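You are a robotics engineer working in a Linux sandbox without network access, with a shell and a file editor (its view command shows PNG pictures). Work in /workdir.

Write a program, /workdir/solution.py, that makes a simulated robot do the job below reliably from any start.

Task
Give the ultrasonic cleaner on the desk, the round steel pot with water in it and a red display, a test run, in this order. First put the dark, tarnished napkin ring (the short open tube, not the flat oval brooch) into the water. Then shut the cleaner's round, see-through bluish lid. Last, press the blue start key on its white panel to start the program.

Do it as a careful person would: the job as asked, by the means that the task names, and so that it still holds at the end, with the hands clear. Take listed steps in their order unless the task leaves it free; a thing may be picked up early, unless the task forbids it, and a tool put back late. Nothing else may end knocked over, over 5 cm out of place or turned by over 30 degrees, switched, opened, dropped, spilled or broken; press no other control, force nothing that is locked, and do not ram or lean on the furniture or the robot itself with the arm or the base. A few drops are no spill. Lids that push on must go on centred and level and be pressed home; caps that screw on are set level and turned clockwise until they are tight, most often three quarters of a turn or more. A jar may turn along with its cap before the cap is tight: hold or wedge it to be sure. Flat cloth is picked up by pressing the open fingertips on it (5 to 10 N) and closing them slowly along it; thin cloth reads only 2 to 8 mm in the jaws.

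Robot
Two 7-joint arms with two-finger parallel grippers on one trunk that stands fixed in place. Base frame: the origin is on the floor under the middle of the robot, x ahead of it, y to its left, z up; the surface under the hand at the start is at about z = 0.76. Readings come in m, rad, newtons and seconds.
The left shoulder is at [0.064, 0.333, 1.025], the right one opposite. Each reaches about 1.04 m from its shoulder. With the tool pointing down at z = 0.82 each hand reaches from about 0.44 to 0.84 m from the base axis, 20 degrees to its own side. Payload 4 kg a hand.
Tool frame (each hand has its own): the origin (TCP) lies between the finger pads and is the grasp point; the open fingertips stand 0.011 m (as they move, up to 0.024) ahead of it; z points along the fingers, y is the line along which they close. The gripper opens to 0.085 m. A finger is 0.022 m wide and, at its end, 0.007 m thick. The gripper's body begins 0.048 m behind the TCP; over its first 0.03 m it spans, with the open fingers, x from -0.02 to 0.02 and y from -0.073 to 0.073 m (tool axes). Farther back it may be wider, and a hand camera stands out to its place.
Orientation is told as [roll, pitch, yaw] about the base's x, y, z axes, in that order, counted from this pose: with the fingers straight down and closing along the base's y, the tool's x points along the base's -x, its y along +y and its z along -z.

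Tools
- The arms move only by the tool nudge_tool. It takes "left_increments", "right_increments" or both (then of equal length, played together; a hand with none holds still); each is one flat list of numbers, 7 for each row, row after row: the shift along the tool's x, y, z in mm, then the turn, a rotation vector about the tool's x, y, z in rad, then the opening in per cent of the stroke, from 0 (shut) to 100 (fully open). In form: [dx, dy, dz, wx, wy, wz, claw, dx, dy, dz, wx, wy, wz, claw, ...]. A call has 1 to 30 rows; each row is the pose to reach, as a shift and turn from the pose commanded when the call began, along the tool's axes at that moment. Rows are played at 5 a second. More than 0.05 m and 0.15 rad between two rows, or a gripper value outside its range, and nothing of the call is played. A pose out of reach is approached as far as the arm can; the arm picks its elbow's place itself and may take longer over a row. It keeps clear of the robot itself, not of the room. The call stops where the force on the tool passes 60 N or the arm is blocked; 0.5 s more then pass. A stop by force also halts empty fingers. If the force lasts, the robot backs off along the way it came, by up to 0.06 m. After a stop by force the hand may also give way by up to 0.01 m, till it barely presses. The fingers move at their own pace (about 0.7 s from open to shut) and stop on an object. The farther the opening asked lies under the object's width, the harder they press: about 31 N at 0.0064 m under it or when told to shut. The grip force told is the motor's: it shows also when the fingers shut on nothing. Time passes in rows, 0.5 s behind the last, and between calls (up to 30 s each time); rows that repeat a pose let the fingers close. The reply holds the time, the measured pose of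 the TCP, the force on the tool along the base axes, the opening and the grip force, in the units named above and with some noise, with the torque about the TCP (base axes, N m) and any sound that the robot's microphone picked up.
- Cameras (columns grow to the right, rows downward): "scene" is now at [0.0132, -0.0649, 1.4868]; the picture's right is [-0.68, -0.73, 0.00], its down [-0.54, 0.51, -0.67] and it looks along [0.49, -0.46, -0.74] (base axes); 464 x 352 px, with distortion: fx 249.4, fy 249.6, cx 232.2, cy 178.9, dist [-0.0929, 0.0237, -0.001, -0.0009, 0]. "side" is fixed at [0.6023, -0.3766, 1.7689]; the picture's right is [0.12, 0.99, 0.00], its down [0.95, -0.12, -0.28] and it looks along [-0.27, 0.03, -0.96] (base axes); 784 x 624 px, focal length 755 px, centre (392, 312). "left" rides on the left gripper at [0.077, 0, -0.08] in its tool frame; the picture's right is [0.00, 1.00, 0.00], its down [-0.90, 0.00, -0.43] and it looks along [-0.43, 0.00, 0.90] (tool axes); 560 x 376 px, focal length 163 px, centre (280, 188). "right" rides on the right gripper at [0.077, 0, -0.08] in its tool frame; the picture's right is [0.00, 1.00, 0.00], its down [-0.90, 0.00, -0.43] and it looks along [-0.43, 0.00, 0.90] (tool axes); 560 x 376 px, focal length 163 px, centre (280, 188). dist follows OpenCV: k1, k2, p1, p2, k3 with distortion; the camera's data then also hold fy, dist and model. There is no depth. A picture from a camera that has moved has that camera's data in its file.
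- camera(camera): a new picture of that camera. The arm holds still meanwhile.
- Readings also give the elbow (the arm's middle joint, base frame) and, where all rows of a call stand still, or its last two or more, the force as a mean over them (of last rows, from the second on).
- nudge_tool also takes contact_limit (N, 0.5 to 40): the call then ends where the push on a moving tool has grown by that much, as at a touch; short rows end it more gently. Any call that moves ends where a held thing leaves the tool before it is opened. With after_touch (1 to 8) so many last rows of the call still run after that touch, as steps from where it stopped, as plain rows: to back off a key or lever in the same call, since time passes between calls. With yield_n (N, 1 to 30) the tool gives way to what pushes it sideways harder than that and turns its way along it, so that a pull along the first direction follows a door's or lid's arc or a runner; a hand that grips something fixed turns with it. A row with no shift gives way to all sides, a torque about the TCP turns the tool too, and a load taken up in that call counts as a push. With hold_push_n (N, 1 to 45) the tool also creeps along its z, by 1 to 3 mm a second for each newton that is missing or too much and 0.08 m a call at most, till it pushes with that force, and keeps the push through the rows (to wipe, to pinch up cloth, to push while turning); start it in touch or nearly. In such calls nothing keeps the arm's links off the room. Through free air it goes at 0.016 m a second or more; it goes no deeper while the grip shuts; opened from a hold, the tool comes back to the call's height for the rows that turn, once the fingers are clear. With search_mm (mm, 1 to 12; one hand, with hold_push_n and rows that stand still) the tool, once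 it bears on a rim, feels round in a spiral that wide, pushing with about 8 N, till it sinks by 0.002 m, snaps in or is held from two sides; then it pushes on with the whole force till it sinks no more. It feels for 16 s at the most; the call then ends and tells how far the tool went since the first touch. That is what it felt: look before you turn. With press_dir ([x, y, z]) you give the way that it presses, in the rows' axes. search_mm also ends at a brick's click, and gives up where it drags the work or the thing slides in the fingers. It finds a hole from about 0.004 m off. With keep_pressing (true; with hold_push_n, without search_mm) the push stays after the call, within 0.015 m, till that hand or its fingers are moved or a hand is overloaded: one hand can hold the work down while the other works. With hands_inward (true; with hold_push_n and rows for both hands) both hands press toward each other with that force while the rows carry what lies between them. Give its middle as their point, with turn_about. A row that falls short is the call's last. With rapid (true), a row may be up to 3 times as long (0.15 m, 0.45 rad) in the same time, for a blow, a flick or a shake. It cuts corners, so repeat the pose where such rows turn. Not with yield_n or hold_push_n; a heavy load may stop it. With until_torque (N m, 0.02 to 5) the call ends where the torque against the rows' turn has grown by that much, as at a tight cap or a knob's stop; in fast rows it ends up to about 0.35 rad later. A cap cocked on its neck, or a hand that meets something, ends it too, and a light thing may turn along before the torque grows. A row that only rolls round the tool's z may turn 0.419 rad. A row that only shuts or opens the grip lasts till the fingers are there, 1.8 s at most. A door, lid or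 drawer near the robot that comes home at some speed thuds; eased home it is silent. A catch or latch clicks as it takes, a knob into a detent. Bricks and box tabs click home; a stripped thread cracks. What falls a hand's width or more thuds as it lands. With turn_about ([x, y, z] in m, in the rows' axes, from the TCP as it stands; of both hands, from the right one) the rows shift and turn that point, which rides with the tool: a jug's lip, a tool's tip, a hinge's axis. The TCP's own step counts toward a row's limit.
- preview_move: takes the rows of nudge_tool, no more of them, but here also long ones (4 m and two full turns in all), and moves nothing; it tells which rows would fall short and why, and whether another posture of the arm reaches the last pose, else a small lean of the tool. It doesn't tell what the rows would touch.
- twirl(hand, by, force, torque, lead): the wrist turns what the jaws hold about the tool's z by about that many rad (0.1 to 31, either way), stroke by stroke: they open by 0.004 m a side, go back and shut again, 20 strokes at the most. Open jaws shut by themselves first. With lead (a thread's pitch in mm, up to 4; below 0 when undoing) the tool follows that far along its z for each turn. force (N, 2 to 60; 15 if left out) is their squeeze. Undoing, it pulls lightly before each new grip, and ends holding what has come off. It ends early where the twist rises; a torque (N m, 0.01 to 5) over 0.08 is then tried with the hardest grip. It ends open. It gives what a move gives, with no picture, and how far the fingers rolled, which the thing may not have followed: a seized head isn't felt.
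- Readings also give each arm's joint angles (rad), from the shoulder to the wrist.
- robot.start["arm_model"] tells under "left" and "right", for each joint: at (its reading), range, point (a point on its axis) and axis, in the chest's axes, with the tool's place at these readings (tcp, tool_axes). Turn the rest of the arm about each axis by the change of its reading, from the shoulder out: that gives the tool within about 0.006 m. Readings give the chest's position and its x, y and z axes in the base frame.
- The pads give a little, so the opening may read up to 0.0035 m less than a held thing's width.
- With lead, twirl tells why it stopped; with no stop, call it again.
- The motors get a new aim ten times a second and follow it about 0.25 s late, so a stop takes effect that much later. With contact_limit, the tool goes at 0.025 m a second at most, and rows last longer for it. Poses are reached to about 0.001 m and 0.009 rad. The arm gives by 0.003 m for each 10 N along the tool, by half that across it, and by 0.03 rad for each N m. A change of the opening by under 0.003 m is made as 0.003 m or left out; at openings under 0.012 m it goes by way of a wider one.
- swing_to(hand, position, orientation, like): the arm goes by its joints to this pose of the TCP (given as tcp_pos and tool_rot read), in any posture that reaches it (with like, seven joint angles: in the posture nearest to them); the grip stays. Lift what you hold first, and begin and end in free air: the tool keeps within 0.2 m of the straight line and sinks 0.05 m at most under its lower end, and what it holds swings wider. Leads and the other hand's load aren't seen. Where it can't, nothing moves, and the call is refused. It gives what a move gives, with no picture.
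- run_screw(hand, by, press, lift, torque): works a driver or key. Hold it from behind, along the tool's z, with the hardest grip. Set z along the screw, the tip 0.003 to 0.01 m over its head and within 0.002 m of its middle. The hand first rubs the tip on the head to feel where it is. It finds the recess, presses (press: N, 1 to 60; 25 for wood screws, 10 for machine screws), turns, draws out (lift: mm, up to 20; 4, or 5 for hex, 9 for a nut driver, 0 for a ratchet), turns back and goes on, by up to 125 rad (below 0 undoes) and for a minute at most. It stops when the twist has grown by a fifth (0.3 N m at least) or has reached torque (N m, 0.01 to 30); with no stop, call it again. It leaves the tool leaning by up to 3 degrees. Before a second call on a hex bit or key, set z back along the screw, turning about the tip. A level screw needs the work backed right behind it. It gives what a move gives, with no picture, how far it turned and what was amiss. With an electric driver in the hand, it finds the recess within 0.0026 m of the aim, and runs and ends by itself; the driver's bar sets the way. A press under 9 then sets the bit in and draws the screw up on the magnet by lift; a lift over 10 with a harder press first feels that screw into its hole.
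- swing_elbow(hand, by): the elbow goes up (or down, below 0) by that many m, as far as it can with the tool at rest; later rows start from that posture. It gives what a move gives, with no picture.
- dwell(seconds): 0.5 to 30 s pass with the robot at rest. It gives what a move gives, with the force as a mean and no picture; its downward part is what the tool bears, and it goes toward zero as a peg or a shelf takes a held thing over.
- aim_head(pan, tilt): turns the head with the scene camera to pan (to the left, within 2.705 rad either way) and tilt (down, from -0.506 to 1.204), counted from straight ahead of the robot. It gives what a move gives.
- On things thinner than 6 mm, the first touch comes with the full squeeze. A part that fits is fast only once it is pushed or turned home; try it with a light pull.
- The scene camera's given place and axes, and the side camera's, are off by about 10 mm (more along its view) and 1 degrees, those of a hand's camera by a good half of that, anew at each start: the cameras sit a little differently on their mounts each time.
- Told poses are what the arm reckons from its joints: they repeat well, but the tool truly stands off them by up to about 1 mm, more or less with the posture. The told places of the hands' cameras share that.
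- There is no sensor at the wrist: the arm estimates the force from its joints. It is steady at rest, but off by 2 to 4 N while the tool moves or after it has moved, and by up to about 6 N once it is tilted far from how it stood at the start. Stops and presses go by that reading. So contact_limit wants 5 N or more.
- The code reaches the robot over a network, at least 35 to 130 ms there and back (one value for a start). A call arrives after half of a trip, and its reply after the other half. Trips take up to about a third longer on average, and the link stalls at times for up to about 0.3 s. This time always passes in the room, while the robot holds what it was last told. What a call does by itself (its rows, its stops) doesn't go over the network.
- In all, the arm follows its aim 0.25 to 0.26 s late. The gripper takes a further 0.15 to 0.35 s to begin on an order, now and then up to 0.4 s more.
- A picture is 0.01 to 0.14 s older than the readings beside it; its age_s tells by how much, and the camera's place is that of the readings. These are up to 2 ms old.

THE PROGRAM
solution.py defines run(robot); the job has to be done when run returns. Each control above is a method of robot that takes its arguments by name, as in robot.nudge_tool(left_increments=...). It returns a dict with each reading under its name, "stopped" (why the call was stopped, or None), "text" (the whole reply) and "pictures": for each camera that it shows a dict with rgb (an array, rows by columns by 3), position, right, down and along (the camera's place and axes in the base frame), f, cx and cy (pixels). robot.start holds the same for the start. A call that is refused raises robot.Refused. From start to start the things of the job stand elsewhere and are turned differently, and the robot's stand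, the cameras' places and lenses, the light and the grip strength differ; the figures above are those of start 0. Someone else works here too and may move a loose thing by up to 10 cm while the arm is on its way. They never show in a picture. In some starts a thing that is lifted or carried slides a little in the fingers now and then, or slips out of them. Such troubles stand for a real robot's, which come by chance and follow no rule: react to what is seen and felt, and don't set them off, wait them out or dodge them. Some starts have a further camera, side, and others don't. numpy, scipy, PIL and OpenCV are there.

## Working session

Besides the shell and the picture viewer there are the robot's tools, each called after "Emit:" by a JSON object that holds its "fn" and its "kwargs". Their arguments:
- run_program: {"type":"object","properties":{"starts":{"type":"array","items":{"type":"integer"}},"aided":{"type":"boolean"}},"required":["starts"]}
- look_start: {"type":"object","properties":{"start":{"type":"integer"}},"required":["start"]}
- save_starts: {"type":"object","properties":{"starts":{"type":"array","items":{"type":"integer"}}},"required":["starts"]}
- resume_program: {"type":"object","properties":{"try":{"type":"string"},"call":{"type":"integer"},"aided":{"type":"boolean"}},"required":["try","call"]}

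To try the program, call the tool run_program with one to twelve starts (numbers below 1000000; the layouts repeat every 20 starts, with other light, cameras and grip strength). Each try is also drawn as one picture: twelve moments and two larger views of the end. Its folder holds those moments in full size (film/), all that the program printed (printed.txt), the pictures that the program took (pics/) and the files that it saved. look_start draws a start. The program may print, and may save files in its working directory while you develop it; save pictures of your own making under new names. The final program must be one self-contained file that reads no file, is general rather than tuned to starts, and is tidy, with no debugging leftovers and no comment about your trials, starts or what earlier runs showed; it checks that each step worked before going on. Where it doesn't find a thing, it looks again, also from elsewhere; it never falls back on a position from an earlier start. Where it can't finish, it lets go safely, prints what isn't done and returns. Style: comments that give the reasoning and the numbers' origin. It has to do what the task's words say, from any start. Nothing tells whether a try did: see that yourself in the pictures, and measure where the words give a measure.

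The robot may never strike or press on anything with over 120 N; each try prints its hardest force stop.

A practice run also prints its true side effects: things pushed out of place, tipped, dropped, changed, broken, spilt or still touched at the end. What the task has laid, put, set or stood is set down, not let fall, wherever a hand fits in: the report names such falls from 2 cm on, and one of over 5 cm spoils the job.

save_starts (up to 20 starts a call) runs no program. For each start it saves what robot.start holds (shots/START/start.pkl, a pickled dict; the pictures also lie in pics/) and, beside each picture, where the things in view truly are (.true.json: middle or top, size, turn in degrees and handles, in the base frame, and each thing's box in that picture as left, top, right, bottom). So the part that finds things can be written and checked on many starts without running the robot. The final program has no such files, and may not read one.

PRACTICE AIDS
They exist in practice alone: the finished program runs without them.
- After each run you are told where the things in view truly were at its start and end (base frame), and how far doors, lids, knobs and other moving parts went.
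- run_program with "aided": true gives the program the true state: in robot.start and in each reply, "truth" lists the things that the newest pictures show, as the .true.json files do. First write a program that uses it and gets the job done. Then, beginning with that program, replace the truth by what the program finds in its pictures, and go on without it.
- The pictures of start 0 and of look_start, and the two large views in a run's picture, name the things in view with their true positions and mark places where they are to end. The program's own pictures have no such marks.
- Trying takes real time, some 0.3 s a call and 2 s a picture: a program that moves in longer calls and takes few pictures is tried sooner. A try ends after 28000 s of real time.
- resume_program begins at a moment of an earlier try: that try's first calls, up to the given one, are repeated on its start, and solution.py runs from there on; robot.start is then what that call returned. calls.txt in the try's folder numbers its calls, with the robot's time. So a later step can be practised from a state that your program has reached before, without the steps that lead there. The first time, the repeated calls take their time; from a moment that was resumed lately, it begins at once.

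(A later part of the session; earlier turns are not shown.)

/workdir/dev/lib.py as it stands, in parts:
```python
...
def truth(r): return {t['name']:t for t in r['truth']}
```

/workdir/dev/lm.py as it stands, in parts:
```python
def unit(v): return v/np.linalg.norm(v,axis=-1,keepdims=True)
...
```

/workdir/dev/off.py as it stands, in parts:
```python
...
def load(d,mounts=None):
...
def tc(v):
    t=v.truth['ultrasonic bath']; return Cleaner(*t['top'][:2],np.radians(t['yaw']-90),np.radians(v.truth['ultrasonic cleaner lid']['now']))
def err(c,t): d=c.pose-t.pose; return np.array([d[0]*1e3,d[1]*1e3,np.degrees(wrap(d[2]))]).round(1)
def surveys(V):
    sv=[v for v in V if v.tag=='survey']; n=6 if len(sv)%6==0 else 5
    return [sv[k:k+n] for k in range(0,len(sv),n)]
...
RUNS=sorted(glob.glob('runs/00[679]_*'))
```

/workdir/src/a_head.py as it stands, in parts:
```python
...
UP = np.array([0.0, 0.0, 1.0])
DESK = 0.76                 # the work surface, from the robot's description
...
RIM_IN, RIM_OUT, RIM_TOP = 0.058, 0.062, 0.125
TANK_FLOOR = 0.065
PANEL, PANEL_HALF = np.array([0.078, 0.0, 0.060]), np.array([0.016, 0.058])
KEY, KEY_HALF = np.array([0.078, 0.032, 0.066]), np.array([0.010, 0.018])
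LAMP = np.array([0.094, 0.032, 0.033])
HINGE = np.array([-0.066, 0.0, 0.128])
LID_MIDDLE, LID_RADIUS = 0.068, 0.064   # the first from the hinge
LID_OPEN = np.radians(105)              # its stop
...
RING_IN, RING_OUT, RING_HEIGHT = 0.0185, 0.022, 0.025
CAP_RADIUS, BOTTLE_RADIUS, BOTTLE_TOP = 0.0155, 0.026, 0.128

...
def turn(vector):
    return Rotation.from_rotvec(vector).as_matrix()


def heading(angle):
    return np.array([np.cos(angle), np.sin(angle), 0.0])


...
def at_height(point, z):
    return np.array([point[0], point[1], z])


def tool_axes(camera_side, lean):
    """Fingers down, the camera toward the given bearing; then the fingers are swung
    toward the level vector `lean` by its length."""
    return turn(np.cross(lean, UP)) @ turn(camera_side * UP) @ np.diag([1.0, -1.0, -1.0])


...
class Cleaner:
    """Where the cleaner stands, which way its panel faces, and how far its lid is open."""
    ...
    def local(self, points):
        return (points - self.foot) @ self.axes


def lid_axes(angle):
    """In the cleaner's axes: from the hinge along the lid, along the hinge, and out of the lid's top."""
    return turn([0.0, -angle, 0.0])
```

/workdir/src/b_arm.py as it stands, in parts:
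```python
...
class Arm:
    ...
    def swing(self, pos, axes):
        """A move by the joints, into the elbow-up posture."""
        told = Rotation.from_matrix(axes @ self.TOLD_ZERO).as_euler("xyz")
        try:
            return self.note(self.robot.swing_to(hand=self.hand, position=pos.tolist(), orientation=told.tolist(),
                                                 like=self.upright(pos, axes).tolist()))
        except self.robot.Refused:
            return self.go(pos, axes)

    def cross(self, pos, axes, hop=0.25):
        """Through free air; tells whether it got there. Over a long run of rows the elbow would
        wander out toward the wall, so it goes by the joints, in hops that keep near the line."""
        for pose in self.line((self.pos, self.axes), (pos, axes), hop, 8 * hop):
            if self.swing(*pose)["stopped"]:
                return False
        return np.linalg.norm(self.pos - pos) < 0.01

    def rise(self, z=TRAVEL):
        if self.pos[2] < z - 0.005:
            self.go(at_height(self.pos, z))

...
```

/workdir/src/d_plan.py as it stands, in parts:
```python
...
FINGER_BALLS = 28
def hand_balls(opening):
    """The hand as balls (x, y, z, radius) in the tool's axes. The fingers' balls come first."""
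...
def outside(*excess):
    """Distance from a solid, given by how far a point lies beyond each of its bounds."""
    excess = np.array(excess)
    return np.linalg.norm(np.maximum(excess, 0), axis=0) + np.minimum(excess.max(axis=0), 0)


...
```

```bash
cd /workdir && cp src/c_see.py dev/c_see_old.py && cat > src/c_see.py <<'E'

# ---------------------------------------------------------------- seeing

LIGHT, BLUE, OLIVE = range(3)
PALM_ROW = 265              # the knuckles and the palm fill the picture from about this row down


class View:
    """A hand camera's picture. It is read in logarithms, so that differences between two
    places depend neither on the brightness nor on the colour cast."""

    def __init__(self, picture, arm):
        self.arm, self.focal = arm, picture["f"]
        self.middle = np.array([picture["cx"], picture["cy"]]) - 0.5
        self.told_place = np.array(picture["position"])
        told_axes = np.column_stack([picture[name] for name in ("right", "down", "along")])
        self.told_axes = Rotation.from_matrix(told_axes).as_matrix()
        # The 10 keeps the grain of dark parts from counting as colour.
        r, g, b = np.log(cv2.GaussianBlur(picture["rgb"].astype(np.float32), (0, 0), 0.6) + 10).transpose(2, 0, 1)
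        self.tones = np.dstack([(r + g + b) / 3, b - r, 2 * g - r - b])
        self.tones[PALM_ROW:] = np.nan
        margin = 0.006 if arm.calibrated else 0.012
        for *ball, radius in hand_balls(arm.opening)[:FINGER_BALLS]:
            centre = arm.pos + arm.axes @ ball
            depth = (centre - self.told_place) @ picture["along"]
            if depth > 0.05:
                cv2.circle(self.tones, tuple(int(value) for value in self.pixels(centre)),
                           int(self.focal * (radius + margin) / depth), (np.nan,) * 3, -1)

    @property
    def eye(self):
        return self.told_place + self.told_axes @ self.arm.mount[:3]

    def pixels(self, points):
        seen = (points - self.eye) @ (self.told_axes @ turn(self.arm.mount[3:]))
        return seen[..., :2] / np.maximum(seen[..., 2:], 1e-6) * self.focal + self.middle

    def sample(self, points):
        """The tones at a rows-by-columns array of points; NaN where they are not in view."""
        pixels = np.clip(self.pixels(points), -10, 1e4).astype(np.float32)
        return cv2.remap(self.tones, pixels, None, cv2.INTER_LINEAR, borderValue=(np.nan,) * 3)

    def steps(self, inner, outer, shifts):
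        """For each shift, by how much the tones at the inner points exceed those at the outer ones."""
        return self.sample(shifts[:, None] + inner) - self.sample(shifts[:, None] + outer)

    def silhouette(self, corners, count=32):
        """Points round the outline that a convex thing shows from here, and the way out at each."""
        middle = corners.mean(axis=0)
        sight, rays = middle - self.eye, corners - self.eye
        plane = square_to(sight)
        flat = rays @ plane.T * (sight @ sight / (rays @ sight))[:, None]
        hull = cv2.convexHull(flat.astype(np.float32), clockwise=False)[:, 0]
        sides = np.roll(hull, -1, axis=0) - hull
        ends = np.cumsum(np.linalg.norm(sides, axis=1))
        along = (np.arange(count) + 0.5) / count * ends[-1]
        which = np.searchsorted(ends, along)
        ways = unit(sides[which])
        points = hull[which] + sides[which] - ways * (ends[which] - along)[:, None]
        return middle + points @ plane, (ways[:, ::-1] * [1, -1]) @ plane


def level_grid(middle, half, pitch):
    ticks = np.arange(-half, half + pitch / 2, pitch)
    x, y = np.meshgrid(ticks, ticks)
    return middle + np.dstack([x, y, np.zeros_like(x)])


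def vote(steps, full, least=0.6):
    """How clearly, from -1 to 1, the steps along the last axis rise. None counts for much more
    than one of size `full`, so a glint cannot lead. Those out of view are left out, or count as
    zero once less than the share `least` is in view."""
    count = np.isfinite(steps).sum(axis=-1)
    return np.nansum(np.tanh(steps / full), axis=-1) / np.maximum(count, least * steps.shape[-1])


def climb(score, start, step):
    """Moves to the best of the neighbouring guesses until none is better."""
    moves = np.array(list(itertools.product((0, -1, 1), repeat=len(start)))) * step
    best = np.array(start, dtype=float)
    for _ in range(12):
        scores = score(best + moves)
        best += moves[scores.argmax()]
        if scores.argmax() == 0:
            break
    return best, scores.max()


def blue_spots(view, z, count):
    """Places at this height that are bluer than what is round them, the size of the key or the cap."""
    grid = level_grid(at_height(view.eye, z), 0.6, 0.004)
    blue = view.sample(grid)[..., BLUE]
    known = np.nan_to_num(blue)
    spot = (cv2.GaussianBlur(known, (0, 0), 1.5) - cv2.GaussianBlur(known, (0, 0), 5)) * np.isfinite(blue)
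    peaks = (spot == cv2.dilate(spot, np.ones((7, 7)))) & (spot > 0)
    return grid[peaks][np.argsort(-spot[peaks])[:count]]


def box_outline(middle, half):
    """Points round a level rectangle, and the way out of it at each."""
    along = np.linspace(-0.7, 0.7, 5)
    ways = np.repeat([heading(side * np.pi / 2) for side in range(4)], len(along), axis=0)
    return middle + (ways + np.cross(UP, ways) * np.tile(along, 4)[:, None]) * [*half, 0.0], ways


def round_outline(middle, axis, radius):
    ways = circle(axis, 36)
    return middle + radius * ways, ways


def lid_outline(angle):
    along, _, off = lid_axes(angle).T
    return round_outline(HINGE + LID_MIDDLE * along, off, LID_RADIUS)


def outline_score(views, poses, outline, tone, gap):
    """For each pose (x, y, facing): how clearly the tone is higher just inside the outline than outside."""
    points, ways = outline
    axes = Rotation.from_rotvec(poses[:, 2:] * UP).as_matrix().transpose(0, 2, 1)
    feet = np.column_stack([poses[:, :2], np.full(len(poses), DESK)])
    inner, outer = (points - gap * ways) @ axes, (points + gap * ways) @ axes
    return vote(np.hstack([view.steps(inner, outer, feet)[..., tone] for view in views]), 0.6, 0.4)


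def spot_cleaner(views):
    """The cleaner, wherever it is, and how well it fits: each blue spot is tried as its key, facing
    every way. Key, lid and steel are bluer than what is round them, and the panel is lighter."""
    def score(shown, poses, lid):
        outlines = [(box_outline(KEY, KEY_HALF), BLUE), (box_outline(PANEL, PANEL_HALF), LIGHT),
                    (round_outline(RIM_TOP * UP, UP, RIM_OUT), BLUE), (lid_outline(lid), BLUE)]
        return np.mean([outline_score(shown, poses, *outline, 0.007) for outline in outlines], axis=0)

    facings = np.radians(np.arange(0, 360, 6))
    key_from_axis = Rotation.from_rotvec(facings[:, None] * UP).apply(KEY)[:, :2]
    guesses = []
    for view, lid in itertools.product(views, (LID_OPEN, 0.0)):
        for spot in blue_spots(view, DESK + KEY[2], 10):
            poses = np.column_stack([spot[:2] - key_from_axis, facings])
            scores = score([view], poses, lid)
            guesses.append((scores.max(), poses[scores.argmax()], lid))
    best = None, 0.0
    for _, pose, lid in sorted(guesses, key=lambda guess: -guess[0])[:8]:
        for step in (0.004, 0.001):
            pose, fit = climb(lambda poses: score(views, poses, lid), pose, step * np.array([1, 1, 10]))
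        if fit > best[1]:
            best = Cleaner(*pose, lid), fit
    return best


def spot_lid(views, cleaner):
    """The cleaner with its lid at the angle where the blue disc is seen best."""
    angles = np.linspace(0, LID_OPEN, 36)
    scores = [outline_score(views, cleaner.pose[None], lid_outline(angle), BLUE, 0.006)[0] for angle in angles]
    return Cleaner(*cleaner.pose, angles[np.argmax(scores)])


def spot_bottle(views):
    """The bottle, by its round blue cap, or None."""
    cap = round_outline((BOTTLE_TOP - CAP_HEIGHT / 2) * UP, UP, CAP_RADIUS)

    def score(places):
        return outline_score(views, np.column_stack([places, np.zeros(len(places))]), cap, BLUE, 0.008)

    fits = [climb(score, spot[:2], 0.002) for view in views for spot in blue_spots(view, DESK + BOTTLE_TOP, 4)]
    place, fit = max(fits, key=lambda entry: entry[1], default=(None, 0.0))
    return at_height(place, DESK) if fit > 0.55 else None


def landmarks(cleaner, bottle):
    """The corners of the parts that show clearly from all sides."""
    along, _, off = (cleaner.axes @ lid_axes(cleaner.lid)).T
    box = np.array(list(itertools.product((-1, 1), (-1, 1), (-1, 0))))
    marks = {"key": cleaner.place(KEY + box * [*KEY_HALF, KEY_HEIGHT]),
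             "lid": tube(cleaner.place(HINGE) + LID_MIDDLE * along, off, LID_RADIUS, 0.004),
             "rim": tube(cleaner.place(RIM_TOP * UP), UP, RIM_OUT, 0.0)}
    if bottle is not None:
        marks["cap"] = tube(bottle + (BOTTLE_TOP - CAP_HEIGHT / 2) * UP, UP, CAP_RADIUS, CAP_HEIGHT)
    return marks


def sighting(view, name, corners, gaps):
    """The pixel at which a landmark's middle truly shows, or None. The gaps are in pixels."""
    middle = corners.mean(axis=0)
    if not np.isfinite(view.sample(middle[None, None])).all() and name != "rim":
        return None
    plane, shift = square_to(middle - view.eye), np.zeros(2)
    for gap in np.array(gaps) * np.linalg.norm(middle - view.eye) / view.focal:
        if name == "rim":       # a bright line; the others are blue shapes
            points, ways = round_outline(middle, UP, (RIM_IN + RIM_OUT) / 2)
            reach = (2 * gap + 0.002) * ways
            inner, outer, tone = np.vstack([points, points]), np.vstack([points - reach, points + reach]), LIGHT
        else:
            points, ways = view.silhouette(corners)
            inner, outer, tone = points - gap * ways, points + gap * ways, BLUE
        for step in (gap / 2, gap / 8):
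            shift, fit = climb(lambda shifts: vote(view.steps(inner, outer, shifts @ plane)[..., tone], 0.6, 0.8),
                               shift, step)
    return view.pixels(middle + shift @ plane) if fit > 0.2 else None


def fit_cleaner(views, cleaner, bottle):
    """The cleaner and the bottle fitted to their landmarks' sightings, and how many sightings agree.
    A camera's mount, told some 5 mm and half a degree off, is fitted along the first time: only
    with the true one do the sightings from all sides meet."""
    arm = views[0].arm
    start = np.concatenate([arm.mount, cleaner.pose, [cleaner.lid], np.zeros(2) if bottle is None else bottle[:2]])
    mount_leeway = np.repeat([0.005, 0.008], 3) * (0.01 if arm.calibrated else 1.0)
    leeway = np.concatenate([mount_leeway, [0.02, 0.02, 0.1, 0.1, 0.02, 0.02]])

    def things(values):
        arm.mount = values[:6]
        return Cleaner(*values[6:10]), None if bottle is None else at_height(values[10:], DESK)

    def misses(values):
        """In pixels; a sighting is good to about 0.3 of one, which sets the weight of the start."""
        middles = {name: corners.mean(axis=0) for name, corners in landmarks(*things(values)).items()}
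        return np.concatenate([0.3 * (values - start) / leeway]
                              + [view.pixels(middles[name]) - pixel for view, name, pixel in seen])

    values = start
    for gaps in ((3.0, 1.5), (2.0, 1.0), (1.0,)):
        seen = [(view, name, sighting(view, name, corners, gaps))
                for name, corners in landmarks(*things(values)).items() for view in views]
        seen = [entry for entry in seen if entry[2] is not None]
        values = least_squares(misses, values, loss="cauchy", f_scale=gaps[-1] / 2, x_scale=leeway).x
    off = np.linalg.norm(misses(values)[len(start):].reshape(-1, 2), axis=1)
    return *things(values), sum(miss < 2.0 for miss, (_, name, _) in zip(off, seen) if name != "cap")


def ring_score(views, ring, gap, shifts):
    """How well the ring fits, shifted by each of the shifts. Its outline is more olive than wood
    and yellower than anything grey or green; its end is lighter than its bore."""
    total = weight = 0.0
    ways = circle(ring.axis, 24)
    for view in views:
        points, outward = view.silhouette(tube(ring.middle, ring.axis, RING_OUT, RING_HEIGHT))
        edge = view.steps(points - 0.002 * outward, points + gap * outward, shifts)
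        facing = ring.axis @ unit(view.eye - ring.middle)
        end = ring.middle + np.sign(facing) * RING_HEIGHT / 2 * ring.axis
        bore = view.steps(end + (RING_IN + RING_OUT) / 2 * ways, end + (RING_IN - gap) * ways, shifts)
        total = total + vote(np.maximum(edge[..., OLIVE], -edge[..., BLUE]), 0.25)
        total = total + abs(facing) * vote(bore[..., LIGHT], 0.5)
        weight += 1 + abs(facing)
    return total / weight


def slide_ring(views, ring, gaps=(0.005, 0.002)):
    """The ring moved over the desk to where it fits best, and how well."""
    level = np.eye(3)[:2]
    for gap in gaps:
        for step in (gap / 2, gap / 6):
            shift, fit = climb(lambda shifts: ring_score(views, ring, gap, shifts @ level), np.zeros(2), step)
            ring = Ring(ring.middle + shift @ level, ring.axis)
    return ring, fit


def ring_in_water(views, cleaner):
    """How clearly the ring shows in the pot: under the water it is a thin line, darker and
    browner than the steel on both sides of it."""
    ways = circle(UP, 24)
    shifts = level_grid(cleaner.place((TANK_FLOOR + RING_HEIGHT) * UP), RIM_IN - RING_OUT, 0.0015).reshape(-1, 3)
    shifts = shifts[np.linalg.norm(cleaner.local(shifts)[:, :2], axis=1) < RIM_IN - RING_OUT]
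    line = (RING_IN + RING_OUT) / 2
    scores = []
    for view in views:
        dips = [view.steps((line + side) * ways, line * ways, shifts) @ [1.0, 1.0, 0.0] for side in (-0.006, 0.006)]
        scores.append(vote(np.minimum(*dips), 0.12, 0.8))
    return np.max(scores)


def lamp_glow(view, cleaner):
    """How much lighter the lamp is than the panel round it; it is a dark dot while it is off."""
    patch = level_grid(np.zeros(3), 0.009, 0.001)[..., [2, 0, 1]]
    light = view.sample(cleaner.place(LAMP + patch))[..., LIGHT]
    return light.max() + light.min() - 2 * np.median(light)


def clutter(view, ring):
    """A cost for a fingertip at a place near the ring: how unlike the desk round there it looks."""
    desk = np.nanmedian(view.sample(level_grid(at_height(ring.middle, DESK), 0.07, 0.005)), axis=(0, 1))

    def cost(place):
        tones = view.sample(level_grid(at_height(place, DESK + 0.005), 0.008, 0.004))
        return 2 * np.mean(np.nan_to_num(np.tanh(np.linalg.norm(tones - desk, axis=-1)), nan=0.5))

    return cost
E
python3 - <<'E'
s=open('/workdir/src/a_head.py').read()
s=s.replace('''KEY, KEY_HALF = np.array([0.078, 0.032, 0.066]), np.array([0.010, 0.018])
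LAMP = np.array([0.094, 0.032, 0.033])''','''KEY, KEY_HALF, KEY_HEIGHT = np.array([0.078, 0.032, 0.066]), np.array([0.010, 0.018]), 0.004
LAMP = np.array([0.094, 0.033, 0.034])''')
s=s.replace('LID_MIDDLE, LID_RADIUS = 0.068, 0.064','LID_MIDDLE, LID_RADIUS = 0.066, 0.064')
s=s.replace('CAP_RADIUS, BOTTLE_RADIUS, BOTTLE_TOP = 0.0155, 0.026, 0.128','BOTTLE_RADIUS, BOTTLE_TOP = 0.026, 0.128\nCAP_RADIUS, CAP_HEIGHT = 0.0155, 0.009')
s=s.replace('''def tool_axes(''','''def unit(vectors):
    return vectors / np.linalg.norm(vectors, axis=-1, keepdims=True)


def square_to(axis):
    """Two unit vectors square to the axis and to each other."""
    one = unit(np.cross(axis, np.eye(3)[np.argmin(abs(axis))]))
    return np.array([one, unit(np.cross(axis, one))])


def circle(axis, count):
    angles = np.arange(count) * 2 * np.pi / count
    return np.column_stack([np.cos(angles), np.sin(angles)]) @ square_to(axis)


def tube(middle, axis, radius, length):
    return np.concatenate([middle + radius * circle(axis, 24) + end * length / 2 * axis for end in (1, -1)])


def tool_axes(''')
s=s.replace('''def lid_axes(angle):''','''class Ring:
    """The napkin ring's middle, and its axis, counted toward its upper end."""

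    def __init__(self, middle, axis):
        self.middle, self.axis = middle, unit(axis if axis[2] >= 0 else -axis)
        self.foot = middle - RING_HEIGHT / 2 * self.axis
        self.lying = self.axis[2] < 0.6


def lid_axes(angle):''')
open('/workdir/src/a_head.py','w').write(s)
E
sed -i 's/v=View(s\[.pic.\],a); /v=View(s["pic"],a); v.rgb=s["pic"]["rgb"]; /' dev/off.py
cat > dev/t8.py <<'E'
exec(open('dev/off.py').read())
MT=pickle.load(open('dev/mounts_true.pkl','rb')); M={}
for d in RUNS:
    V,arms=load(d); c,sc=spot_cleaner(V[:2]); print(d[5:],'%.2f'%sc,err(c,tc(V[0])),c.lid)
    for sv in surveys(V):
        a=sv[0].arm; a.mount=np.zeros(6); a.calibrated=False; t0=time.time(); c0,s0=spot_cleaner(sv); c0=spot_lid(sv,c0); b=spot_bottle(sv)
        c1,b1,n=fit_cleaner(sv,c0,b); T=tc(sv[-1])
        print('   ',sv[0].hand[0],'%.2f'%s0,((a.mount-MT[d,sv[0].hand])*1e3).round(1),'err',err(c1,T),'lid %.0f %.1f'%(np.degrees(c0.lid),np.degrees(c1.lid)),'bottle',None if b is None else ((b1-sv[-1].truth['silver cleaner bottle']['centre'])[:2]*1e3).round(),n,'%.1fs'%(time.time()-t0))
        M[d,sv[0].hand]=a.mount; a.calibrated=True
    out=[]
    for v in V:
        if v.tag in('shut',):
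            c0,s0=spot_cleaner([v]); c0=spot_lid([v],c0); c1,_,n=fit_cleaner([v],c0,None); out.append('shut %.2f %s lid %.0f %.1f n%d'%(s0,err(c1,tc(v)),np.degrees(c0.lid),np.degrees(c1.lid),n))
        if v.tag=='carry':
            c1,_,n=fit_cleaner([v],tc(v),None); out.append('carry %s n%d'%(err(c1,tc(v)),n))
        if v.tag=='inpot': out.append('in %.2f'%ring_in_water([v],tc(v)))
        if v.tag[:3]=='key': out.append('%s %.2f'%(v.tag,lamp_glow(v,tc(v))))
    print('    ',' | '.join(out)); print('     water',' '.join('%.2f%s'%(ring_in_water([v],tc(v)),'*' if v.truth['napkin ring']['centre'][2]>.8 else '') for v in V if v.tag=='survey' and 'napkin ring' in v.truth))
pickle.dump(M,open('dev/mounts.pkl','wb'))
E
python3 dev/t8.py
```

```text
006_start1 0.42 [ 3.6 -0.5  0.1] 1.8325957145940461
    r 0.37 [-1.4 -1.6 -4.  -6.2  1.6  8.5] err [1.  0.6 0.5] lid 102 100.0 bottle [-0.  1.] 11 0.7s
    r 0.37 [-2.8 -0.2 -4.5 -1.6  6.1  8. ] err [1.  0.5 0.5] lid 99 105.5 bottle [-1.  1.] 11 0.8s
     carry [-0.2  0.8  0.6] n2 | in 0.74 | shut 0.68 [ 1.2 -0.2 -0.1] lid 3 0.7 n2 | key0 -1.38 | key1 0.36 | key1 0.36
     water -0.06 -0.02 0.03 -0.03 0.02 0.98* 0.99* 0.97* 0.96* 1.00*
006_start12 0.60 [ 1.2 -4.4 -0.2] 1.8325957145940461
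    l 0.54 [ 0.  -2.6 -2.7 -6.9 -0.7 -1.3] err [ 1.  -0.7 -0. ] lid 105 106.5 bottle [2. 1.] 15 0.7s
    r 0.56 [-0.7  0.6 -5.9 -1.2  1.6  0.2] err [0.8 0.3 0.6] lid 105 107.8 bottle [-1. -1.] 13 0.6s
     carry [ 0.5 -1.   0.7] n2 | shut 0.66 [ 0.5 -0.2  0.8] lid 3 4.5 n3 | key0 -1.33 | key1 0.44 | key1 0.48
     water -0.06 -0.05 0.03 0.07 -0.07 -0.06 -0.04 -0.09 -0.04 0.05
006_start15 0.34 [-2.6 11.2 -1.6] 1.8325957145940461
    l 0.60 [ 0.9 -2.1 -3.1 -7.4 -1.5 -6.2] err [0.  0.  0.6] lid 99 106.2 bottle [ 2. -1.] 15 0.8s
    r 0.49 [  2.9  -1.5  -5.8  -7.6 -11.   -3.1] err [0.  0.6 0.7] lid 105 108.3 bottle [ 0. -1.] 14 0.7s
     carry [ 0.7  1.3 -5.6] n2 | in 1.00 | shut 0.62 [ 0.1 -0.5  0.1] lid 3 5.8 n3 | key0 -1.40 | key1 0.46 | key1 0.51
     water -0.04 -0.11 0.14 -0.05 -0.07 0.72* 0.99* 0.99* 0.79* 1.00*
007_start10 0.48 [-1.5  3.5 -0.6] 1.8325957145940461
    r 0.62 [-2.5  0.7 -2.8  0.6  4.  10.9] err [-0.4  0.2 -0.2] lid 105 106.0 bottle [1. 1.] 14 0.5s
    r 0.65 [-3.   2.2 -5.   3.6  8.8  7. ] err [-0.2 -0.6 -0.2] lid 105 106.4 bottle [-1.  1.] 12 0.6s
     carry [ 0.3 -1.4 -0.2] n2 | in 0.74 | shut 0.76 [-0.4 -0.9 -0.2] lid 3 0.0 n3 | key0 -1.39 | key1 0.56 | key1 0.57
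     water -0.02 0.04 0.15 -0.01 0.03 0.42* 0.56* 0.66* 0.34* 0.62*
007_start11 0.44 [ 0.3 -2.2  1.3] 1.8325957145940461
    r 0.56 [-6.9  0.1 -6.3 -5.8 16.1 12.9] err [-0.4 -0.5  0.6] lid 105 107.1 bottle [-3.  0.] 12 0.6s
    r 0.56 [-1.8  1.8 -5.   0.6  4.2  0.3] err [-0.5 -0.8  0.4] lid 105 108.1 bottle [-1. -1.] 13 0.7s
     carry [-1.   0.3  1.2] n2 | in 0.98 | shut 0.70 [-1.  -0.9  0.4] lid 0 -1.6 n3 | key0 -1.11 | key1 0.41 | key1 0.36
     water -0.03 0.01 0.09 -0.04 -0.01 0.96* 0.99* 0.98* 0.96* 1.00*
007_start14 0.51 [-0.5 -0.7  0.1] 1.8325957145940461
    r 0.54 [  4.7   4.1  -2.9  10.6 -10.2 -13.8] err [1.7 0.5 1.7] lid 105 110.4 bottle [ 1. -3.] 13 0.6s
    r 0.54 [ 3.3  3.2 -3.8  7.7 -8.1 -8. ] err [1.5 0.5 1.9] lid 105 112.9 bottle [-0. -2.] 13 0.6s
     carry [ 0.  -0.2  1.4] n2 | in 0.74 | shut 0.58 [ 1.4 -0.5  0.9] lid 3 6.8 n2 | key0 -0.85 | key1 0.49 | key1 0.49
     water -0.06 -0.06 -0.13 -0.05 -0.02 0.96* 0.98* 0.97* 0.93* 0.99*
007_start18 0.50 [-5.2 -2.3 -0.4] 1.8325957145940461
    r 0.51 [-3.4  0.6 -9.1 -1.4 10.3 13.1] err [ 1.5 -1.5  0.2] lid 105 109.7 bottle [-2. -1.] 13 0.9s
    r 0.51 [-0.3  1.3 -7.3  1.5  3.3  0.5] err [ 1.8 -1.1  0.4] lid 105 107.3 bottle [-0. -1.] 13 0.8s
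     carry [0.6 1.7 2.4] n1 | in 1.00 | shut 0.73 [ 1.2 -2.1  0.4] lid 0 9.4 n3 | key0 -1.56 | key1 0.52 | key1 0.54
     water -0.03 0.04 0.15 -0.03 -0.01 0.98* 0.99* 0.99* 0.99* 1.00*
007_start6 0.48 [-3.9 -3.5  0.7] 1.8325957145940461
    l 0.48 [  1.1  -2.6  -7.2  -9.9   0.8 -10. ] err [ 0.8 -2.1  0.4] lid 105 104.0 bottle [ 1. -3.] 15 0.6s
    r 0.55 [-0.9  1.9 -6.9 -0.2  2.6 -4.2] err [ 0.5 -0.   1.2] lid 105 110.0 bottle [-1. -2.] 12 0.8s
     carry [-3.5 -2.1 -0.9] n2 | in 0.85 | shut 0.72 [-1.7 -5.4 -1.7] lid 3 1.6 n2 | key0 -1.70 | key1 0.49 | key1 0.51
     water -0.07 -0.06 0.06 0.03 -0.07 0.99* 1.00* 1.00* 1.00* 1.00*
007_start7 0.49 [-6.7  3.2 -0.6] 1.8325957145940461
    r 0.48 [-2.5  1.2 -3.2  3.7  2.7 15.2] err [ 0.4 -0.  -0.8] lid 105 106.0 bottle [1. 2.] 14 0.6s
    r 0.48 [-3.1  0.5 -3.6  0.9  6.9 10.7] err [ 0.4 -0.1 -0.2] lid 105 106.0 bottle [1. 1.] 14 0.6s
     carry [0. 0. 0.] n0 | carry [-1.   1.1  0.3] n2 | in 0.99 | shut 0.76 [0.8 0.3 0.6] lid 3 2.8 n3 | key0 -1.08 | key1 0.45 | key1 0.44
     water 0.01 0.01 0.10 0.02 0.09 0.95* 0.97* 0.92* 0.97* 0.99*
007_start8 0.49 [-3.  -5.1  0.1] 1.8325957145940461
    l 0.60 [ 0.8 -2.  -2.7 -5.9 -3.5 -0. ] err [ 0.8 -0.6 -0.1] lid 105 107.1 bottle [1. 0.] 14 0.6s
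    r 0.58 [-0.1  1.4 -4.6  1.5  1.2 -6.4] err [0.9 0.3 0.9] lid 105 107.2 bottle [ 0. -1.] 13 0.7s
     carry [1.7 3.7 1.9] n2 | in 0.87 | shut 0.67 [ 0.6 -1.1  1.1] lid 3 1.5 n2 | key0 -1.53 | key1 0.50 | key1 0.46
     water -0.10 -0.03 0.09 0.01 -0.09 0.99* 0.98* 0.99* 0.97* 1.00*
007_start9 0.47 [-0.7 -2.  -1.1] 1.8325957145940461
    r 0.50 [ 0.9  2.1 -5.2  4.6 -0.1 -9.2] err [ 2.3 -0.9  1.5] lid 105 111.9 bottle [-0. -2.] 13 0.7s
    r 0.50 [-2.5  2.4 -4.2  7.   6.7  2.8] err [ 2.1 -0.8  1.5] lid 105 107.2 bottle [ 1. -0.] 11 0.7s
     carry [1.4 1.  1.1] n2 | in 0.80 | shut 0.71 [ 0.7 -0.3  0.7] lid 3 5.0 n3 | key0 -1.15 | key1 0.48 | key1 0.49
     water -0.03 -0.02 0.09 -0.02 0.01 0.51* 0.43* 0.86* 0.48* 0.49*
009_start12 0.56 [-1.3 -6.3 -1.6] 1.8325957145940461
    l 0.48 [-1.3 -2.5 -4.9 -6.1  2.8  3.8] err [ 1.2 -1.6 -0.1] lid 105 107.1 bottle [ 0. -2.] 16 0.7s
    r 0.56 [-2.3  0.2 -1.2  1.7  5.3  1.4] err [ 0.5  0.3 -0.2] lid 105 105.4 bottle [1. 1.] 17 0.7s
    r 0.56 [-2.5 -1.3 -0.9 -2.3  7.1  1.7] err [ 0.7  0.4 -0.1] lid 105 105.2 bottle [2. 1.] 17 0.8s
     
     water -0.06 -0.02 -0.07 -0.07 -0.03 -0.08 -0.00 0.04 -0.05 -0.06 0.00 0.02 0.02 -0.01 -0.07 -0.19 -0.01 -0.02
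009_start6 0.50 [-1.9 -2.9  0.7] 1.8325957145940461
    l 0.49 [  1.   -2.6  -7.  -11.4  -2.9   4.8] err [-0.8 -2.7  0.1] lid 105 105.1 bottle [ 3. -1.] 15 0.8s
    r 0.52 [ 1.1 -0.3 -3.2 -5.  -5.3  5.2] err [-1.  -1.  -0.3] lid 105 104.5 bottle [-1.  0.] 16 0.9s
    r 0.51 [ 2.1 -0.2 -2.5 -2.7 -5.1 -5.4] err [0.  0.1 0.4] lid 102 103.6 bottle [ 1. -1.] 17 0.7s
     
     water -0.07 -0.04 -0.21 -0.04 0.00 -0.02 -0.04 0.02 -0.07 -0.15 -0.04 -0.04 -0.05 0.01 -0.10 -0.12 -0.03 -0.04
009_start7 0.60 [-5.2  1.9 -1.7] 1.8325957145940461
    r 0.47 [-1.8  1.5 -2.2  2.2  2.7  3.8] err [-0.1 -0.  -0.1] lid 105 106.3 bottle [ 0. -1.] 14 0.7s
    r 0.43 [-1.4  1.5 -1.8  3.5  1.1  2.3] err [0.5 0.4 0.5] lid 105 105.7 bottle [ 1. -1.] 15 0.8s
     
     water 0.00 -0.05 -0.09 -0.12 -0.03 -0.01 0.03 0.03 -0.01 -0.10 -0.05 -0.00
009_start8 0.53 [-4.  -5.  -0.7] 1.8325957145940461
    l 0.57 [-3.1 -1.2 -4.  -2.1  8.6  1. ] err [ 1.8 -1.1  0.1] lid 105 106.3 bottle [ 2. -2.] 16 0.7s
    r 0.54 [-0.6  0.5 -3.1 -1.5  1.9 -3.2] err [0.2 0.1 0.4] lid 105 106.6 bottle [ 1. -1.] 16 0.7s
    r 0.55 [-1.7  0.1 -3.1 -2.1  2.1  3.8] err [-0.1 -0.3 -0.1] lid 105 105.7 bottle [-0.  0.] 17 0.6s
     
     water -0.08 -0.03 -0.07 -0.11 -0.03 -0.09 0.01 0.02 -0.01 -0.24 -0.03 -0.03 0.01 0.02 -0.09 -0.20 -0.03 -0.04
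009_start9 0.50 [ 1.   0.6 -0.6] 1.8325957145940461
    r 0.47 [-0.4  0.9 -1.3  1.2  2.7 -7.1] err [ 1.  -0.4  1.1] lid 105 102.8 bottle [ 2. -3.] 13 0.7s
    r 0.44 [ 1.8  4.1 -5.   5.5 -2.2 -8.3] err [-1.2 -1.7 -0.1] lid 105 104.2 bottle [-1. -3.] 14 0.7s
     
     water 0.00 -0.08 -0.08 -0.21 -0.04 -0.02 0.12 -0.09 -0.09 -0.27 -0.02 -0.01
```

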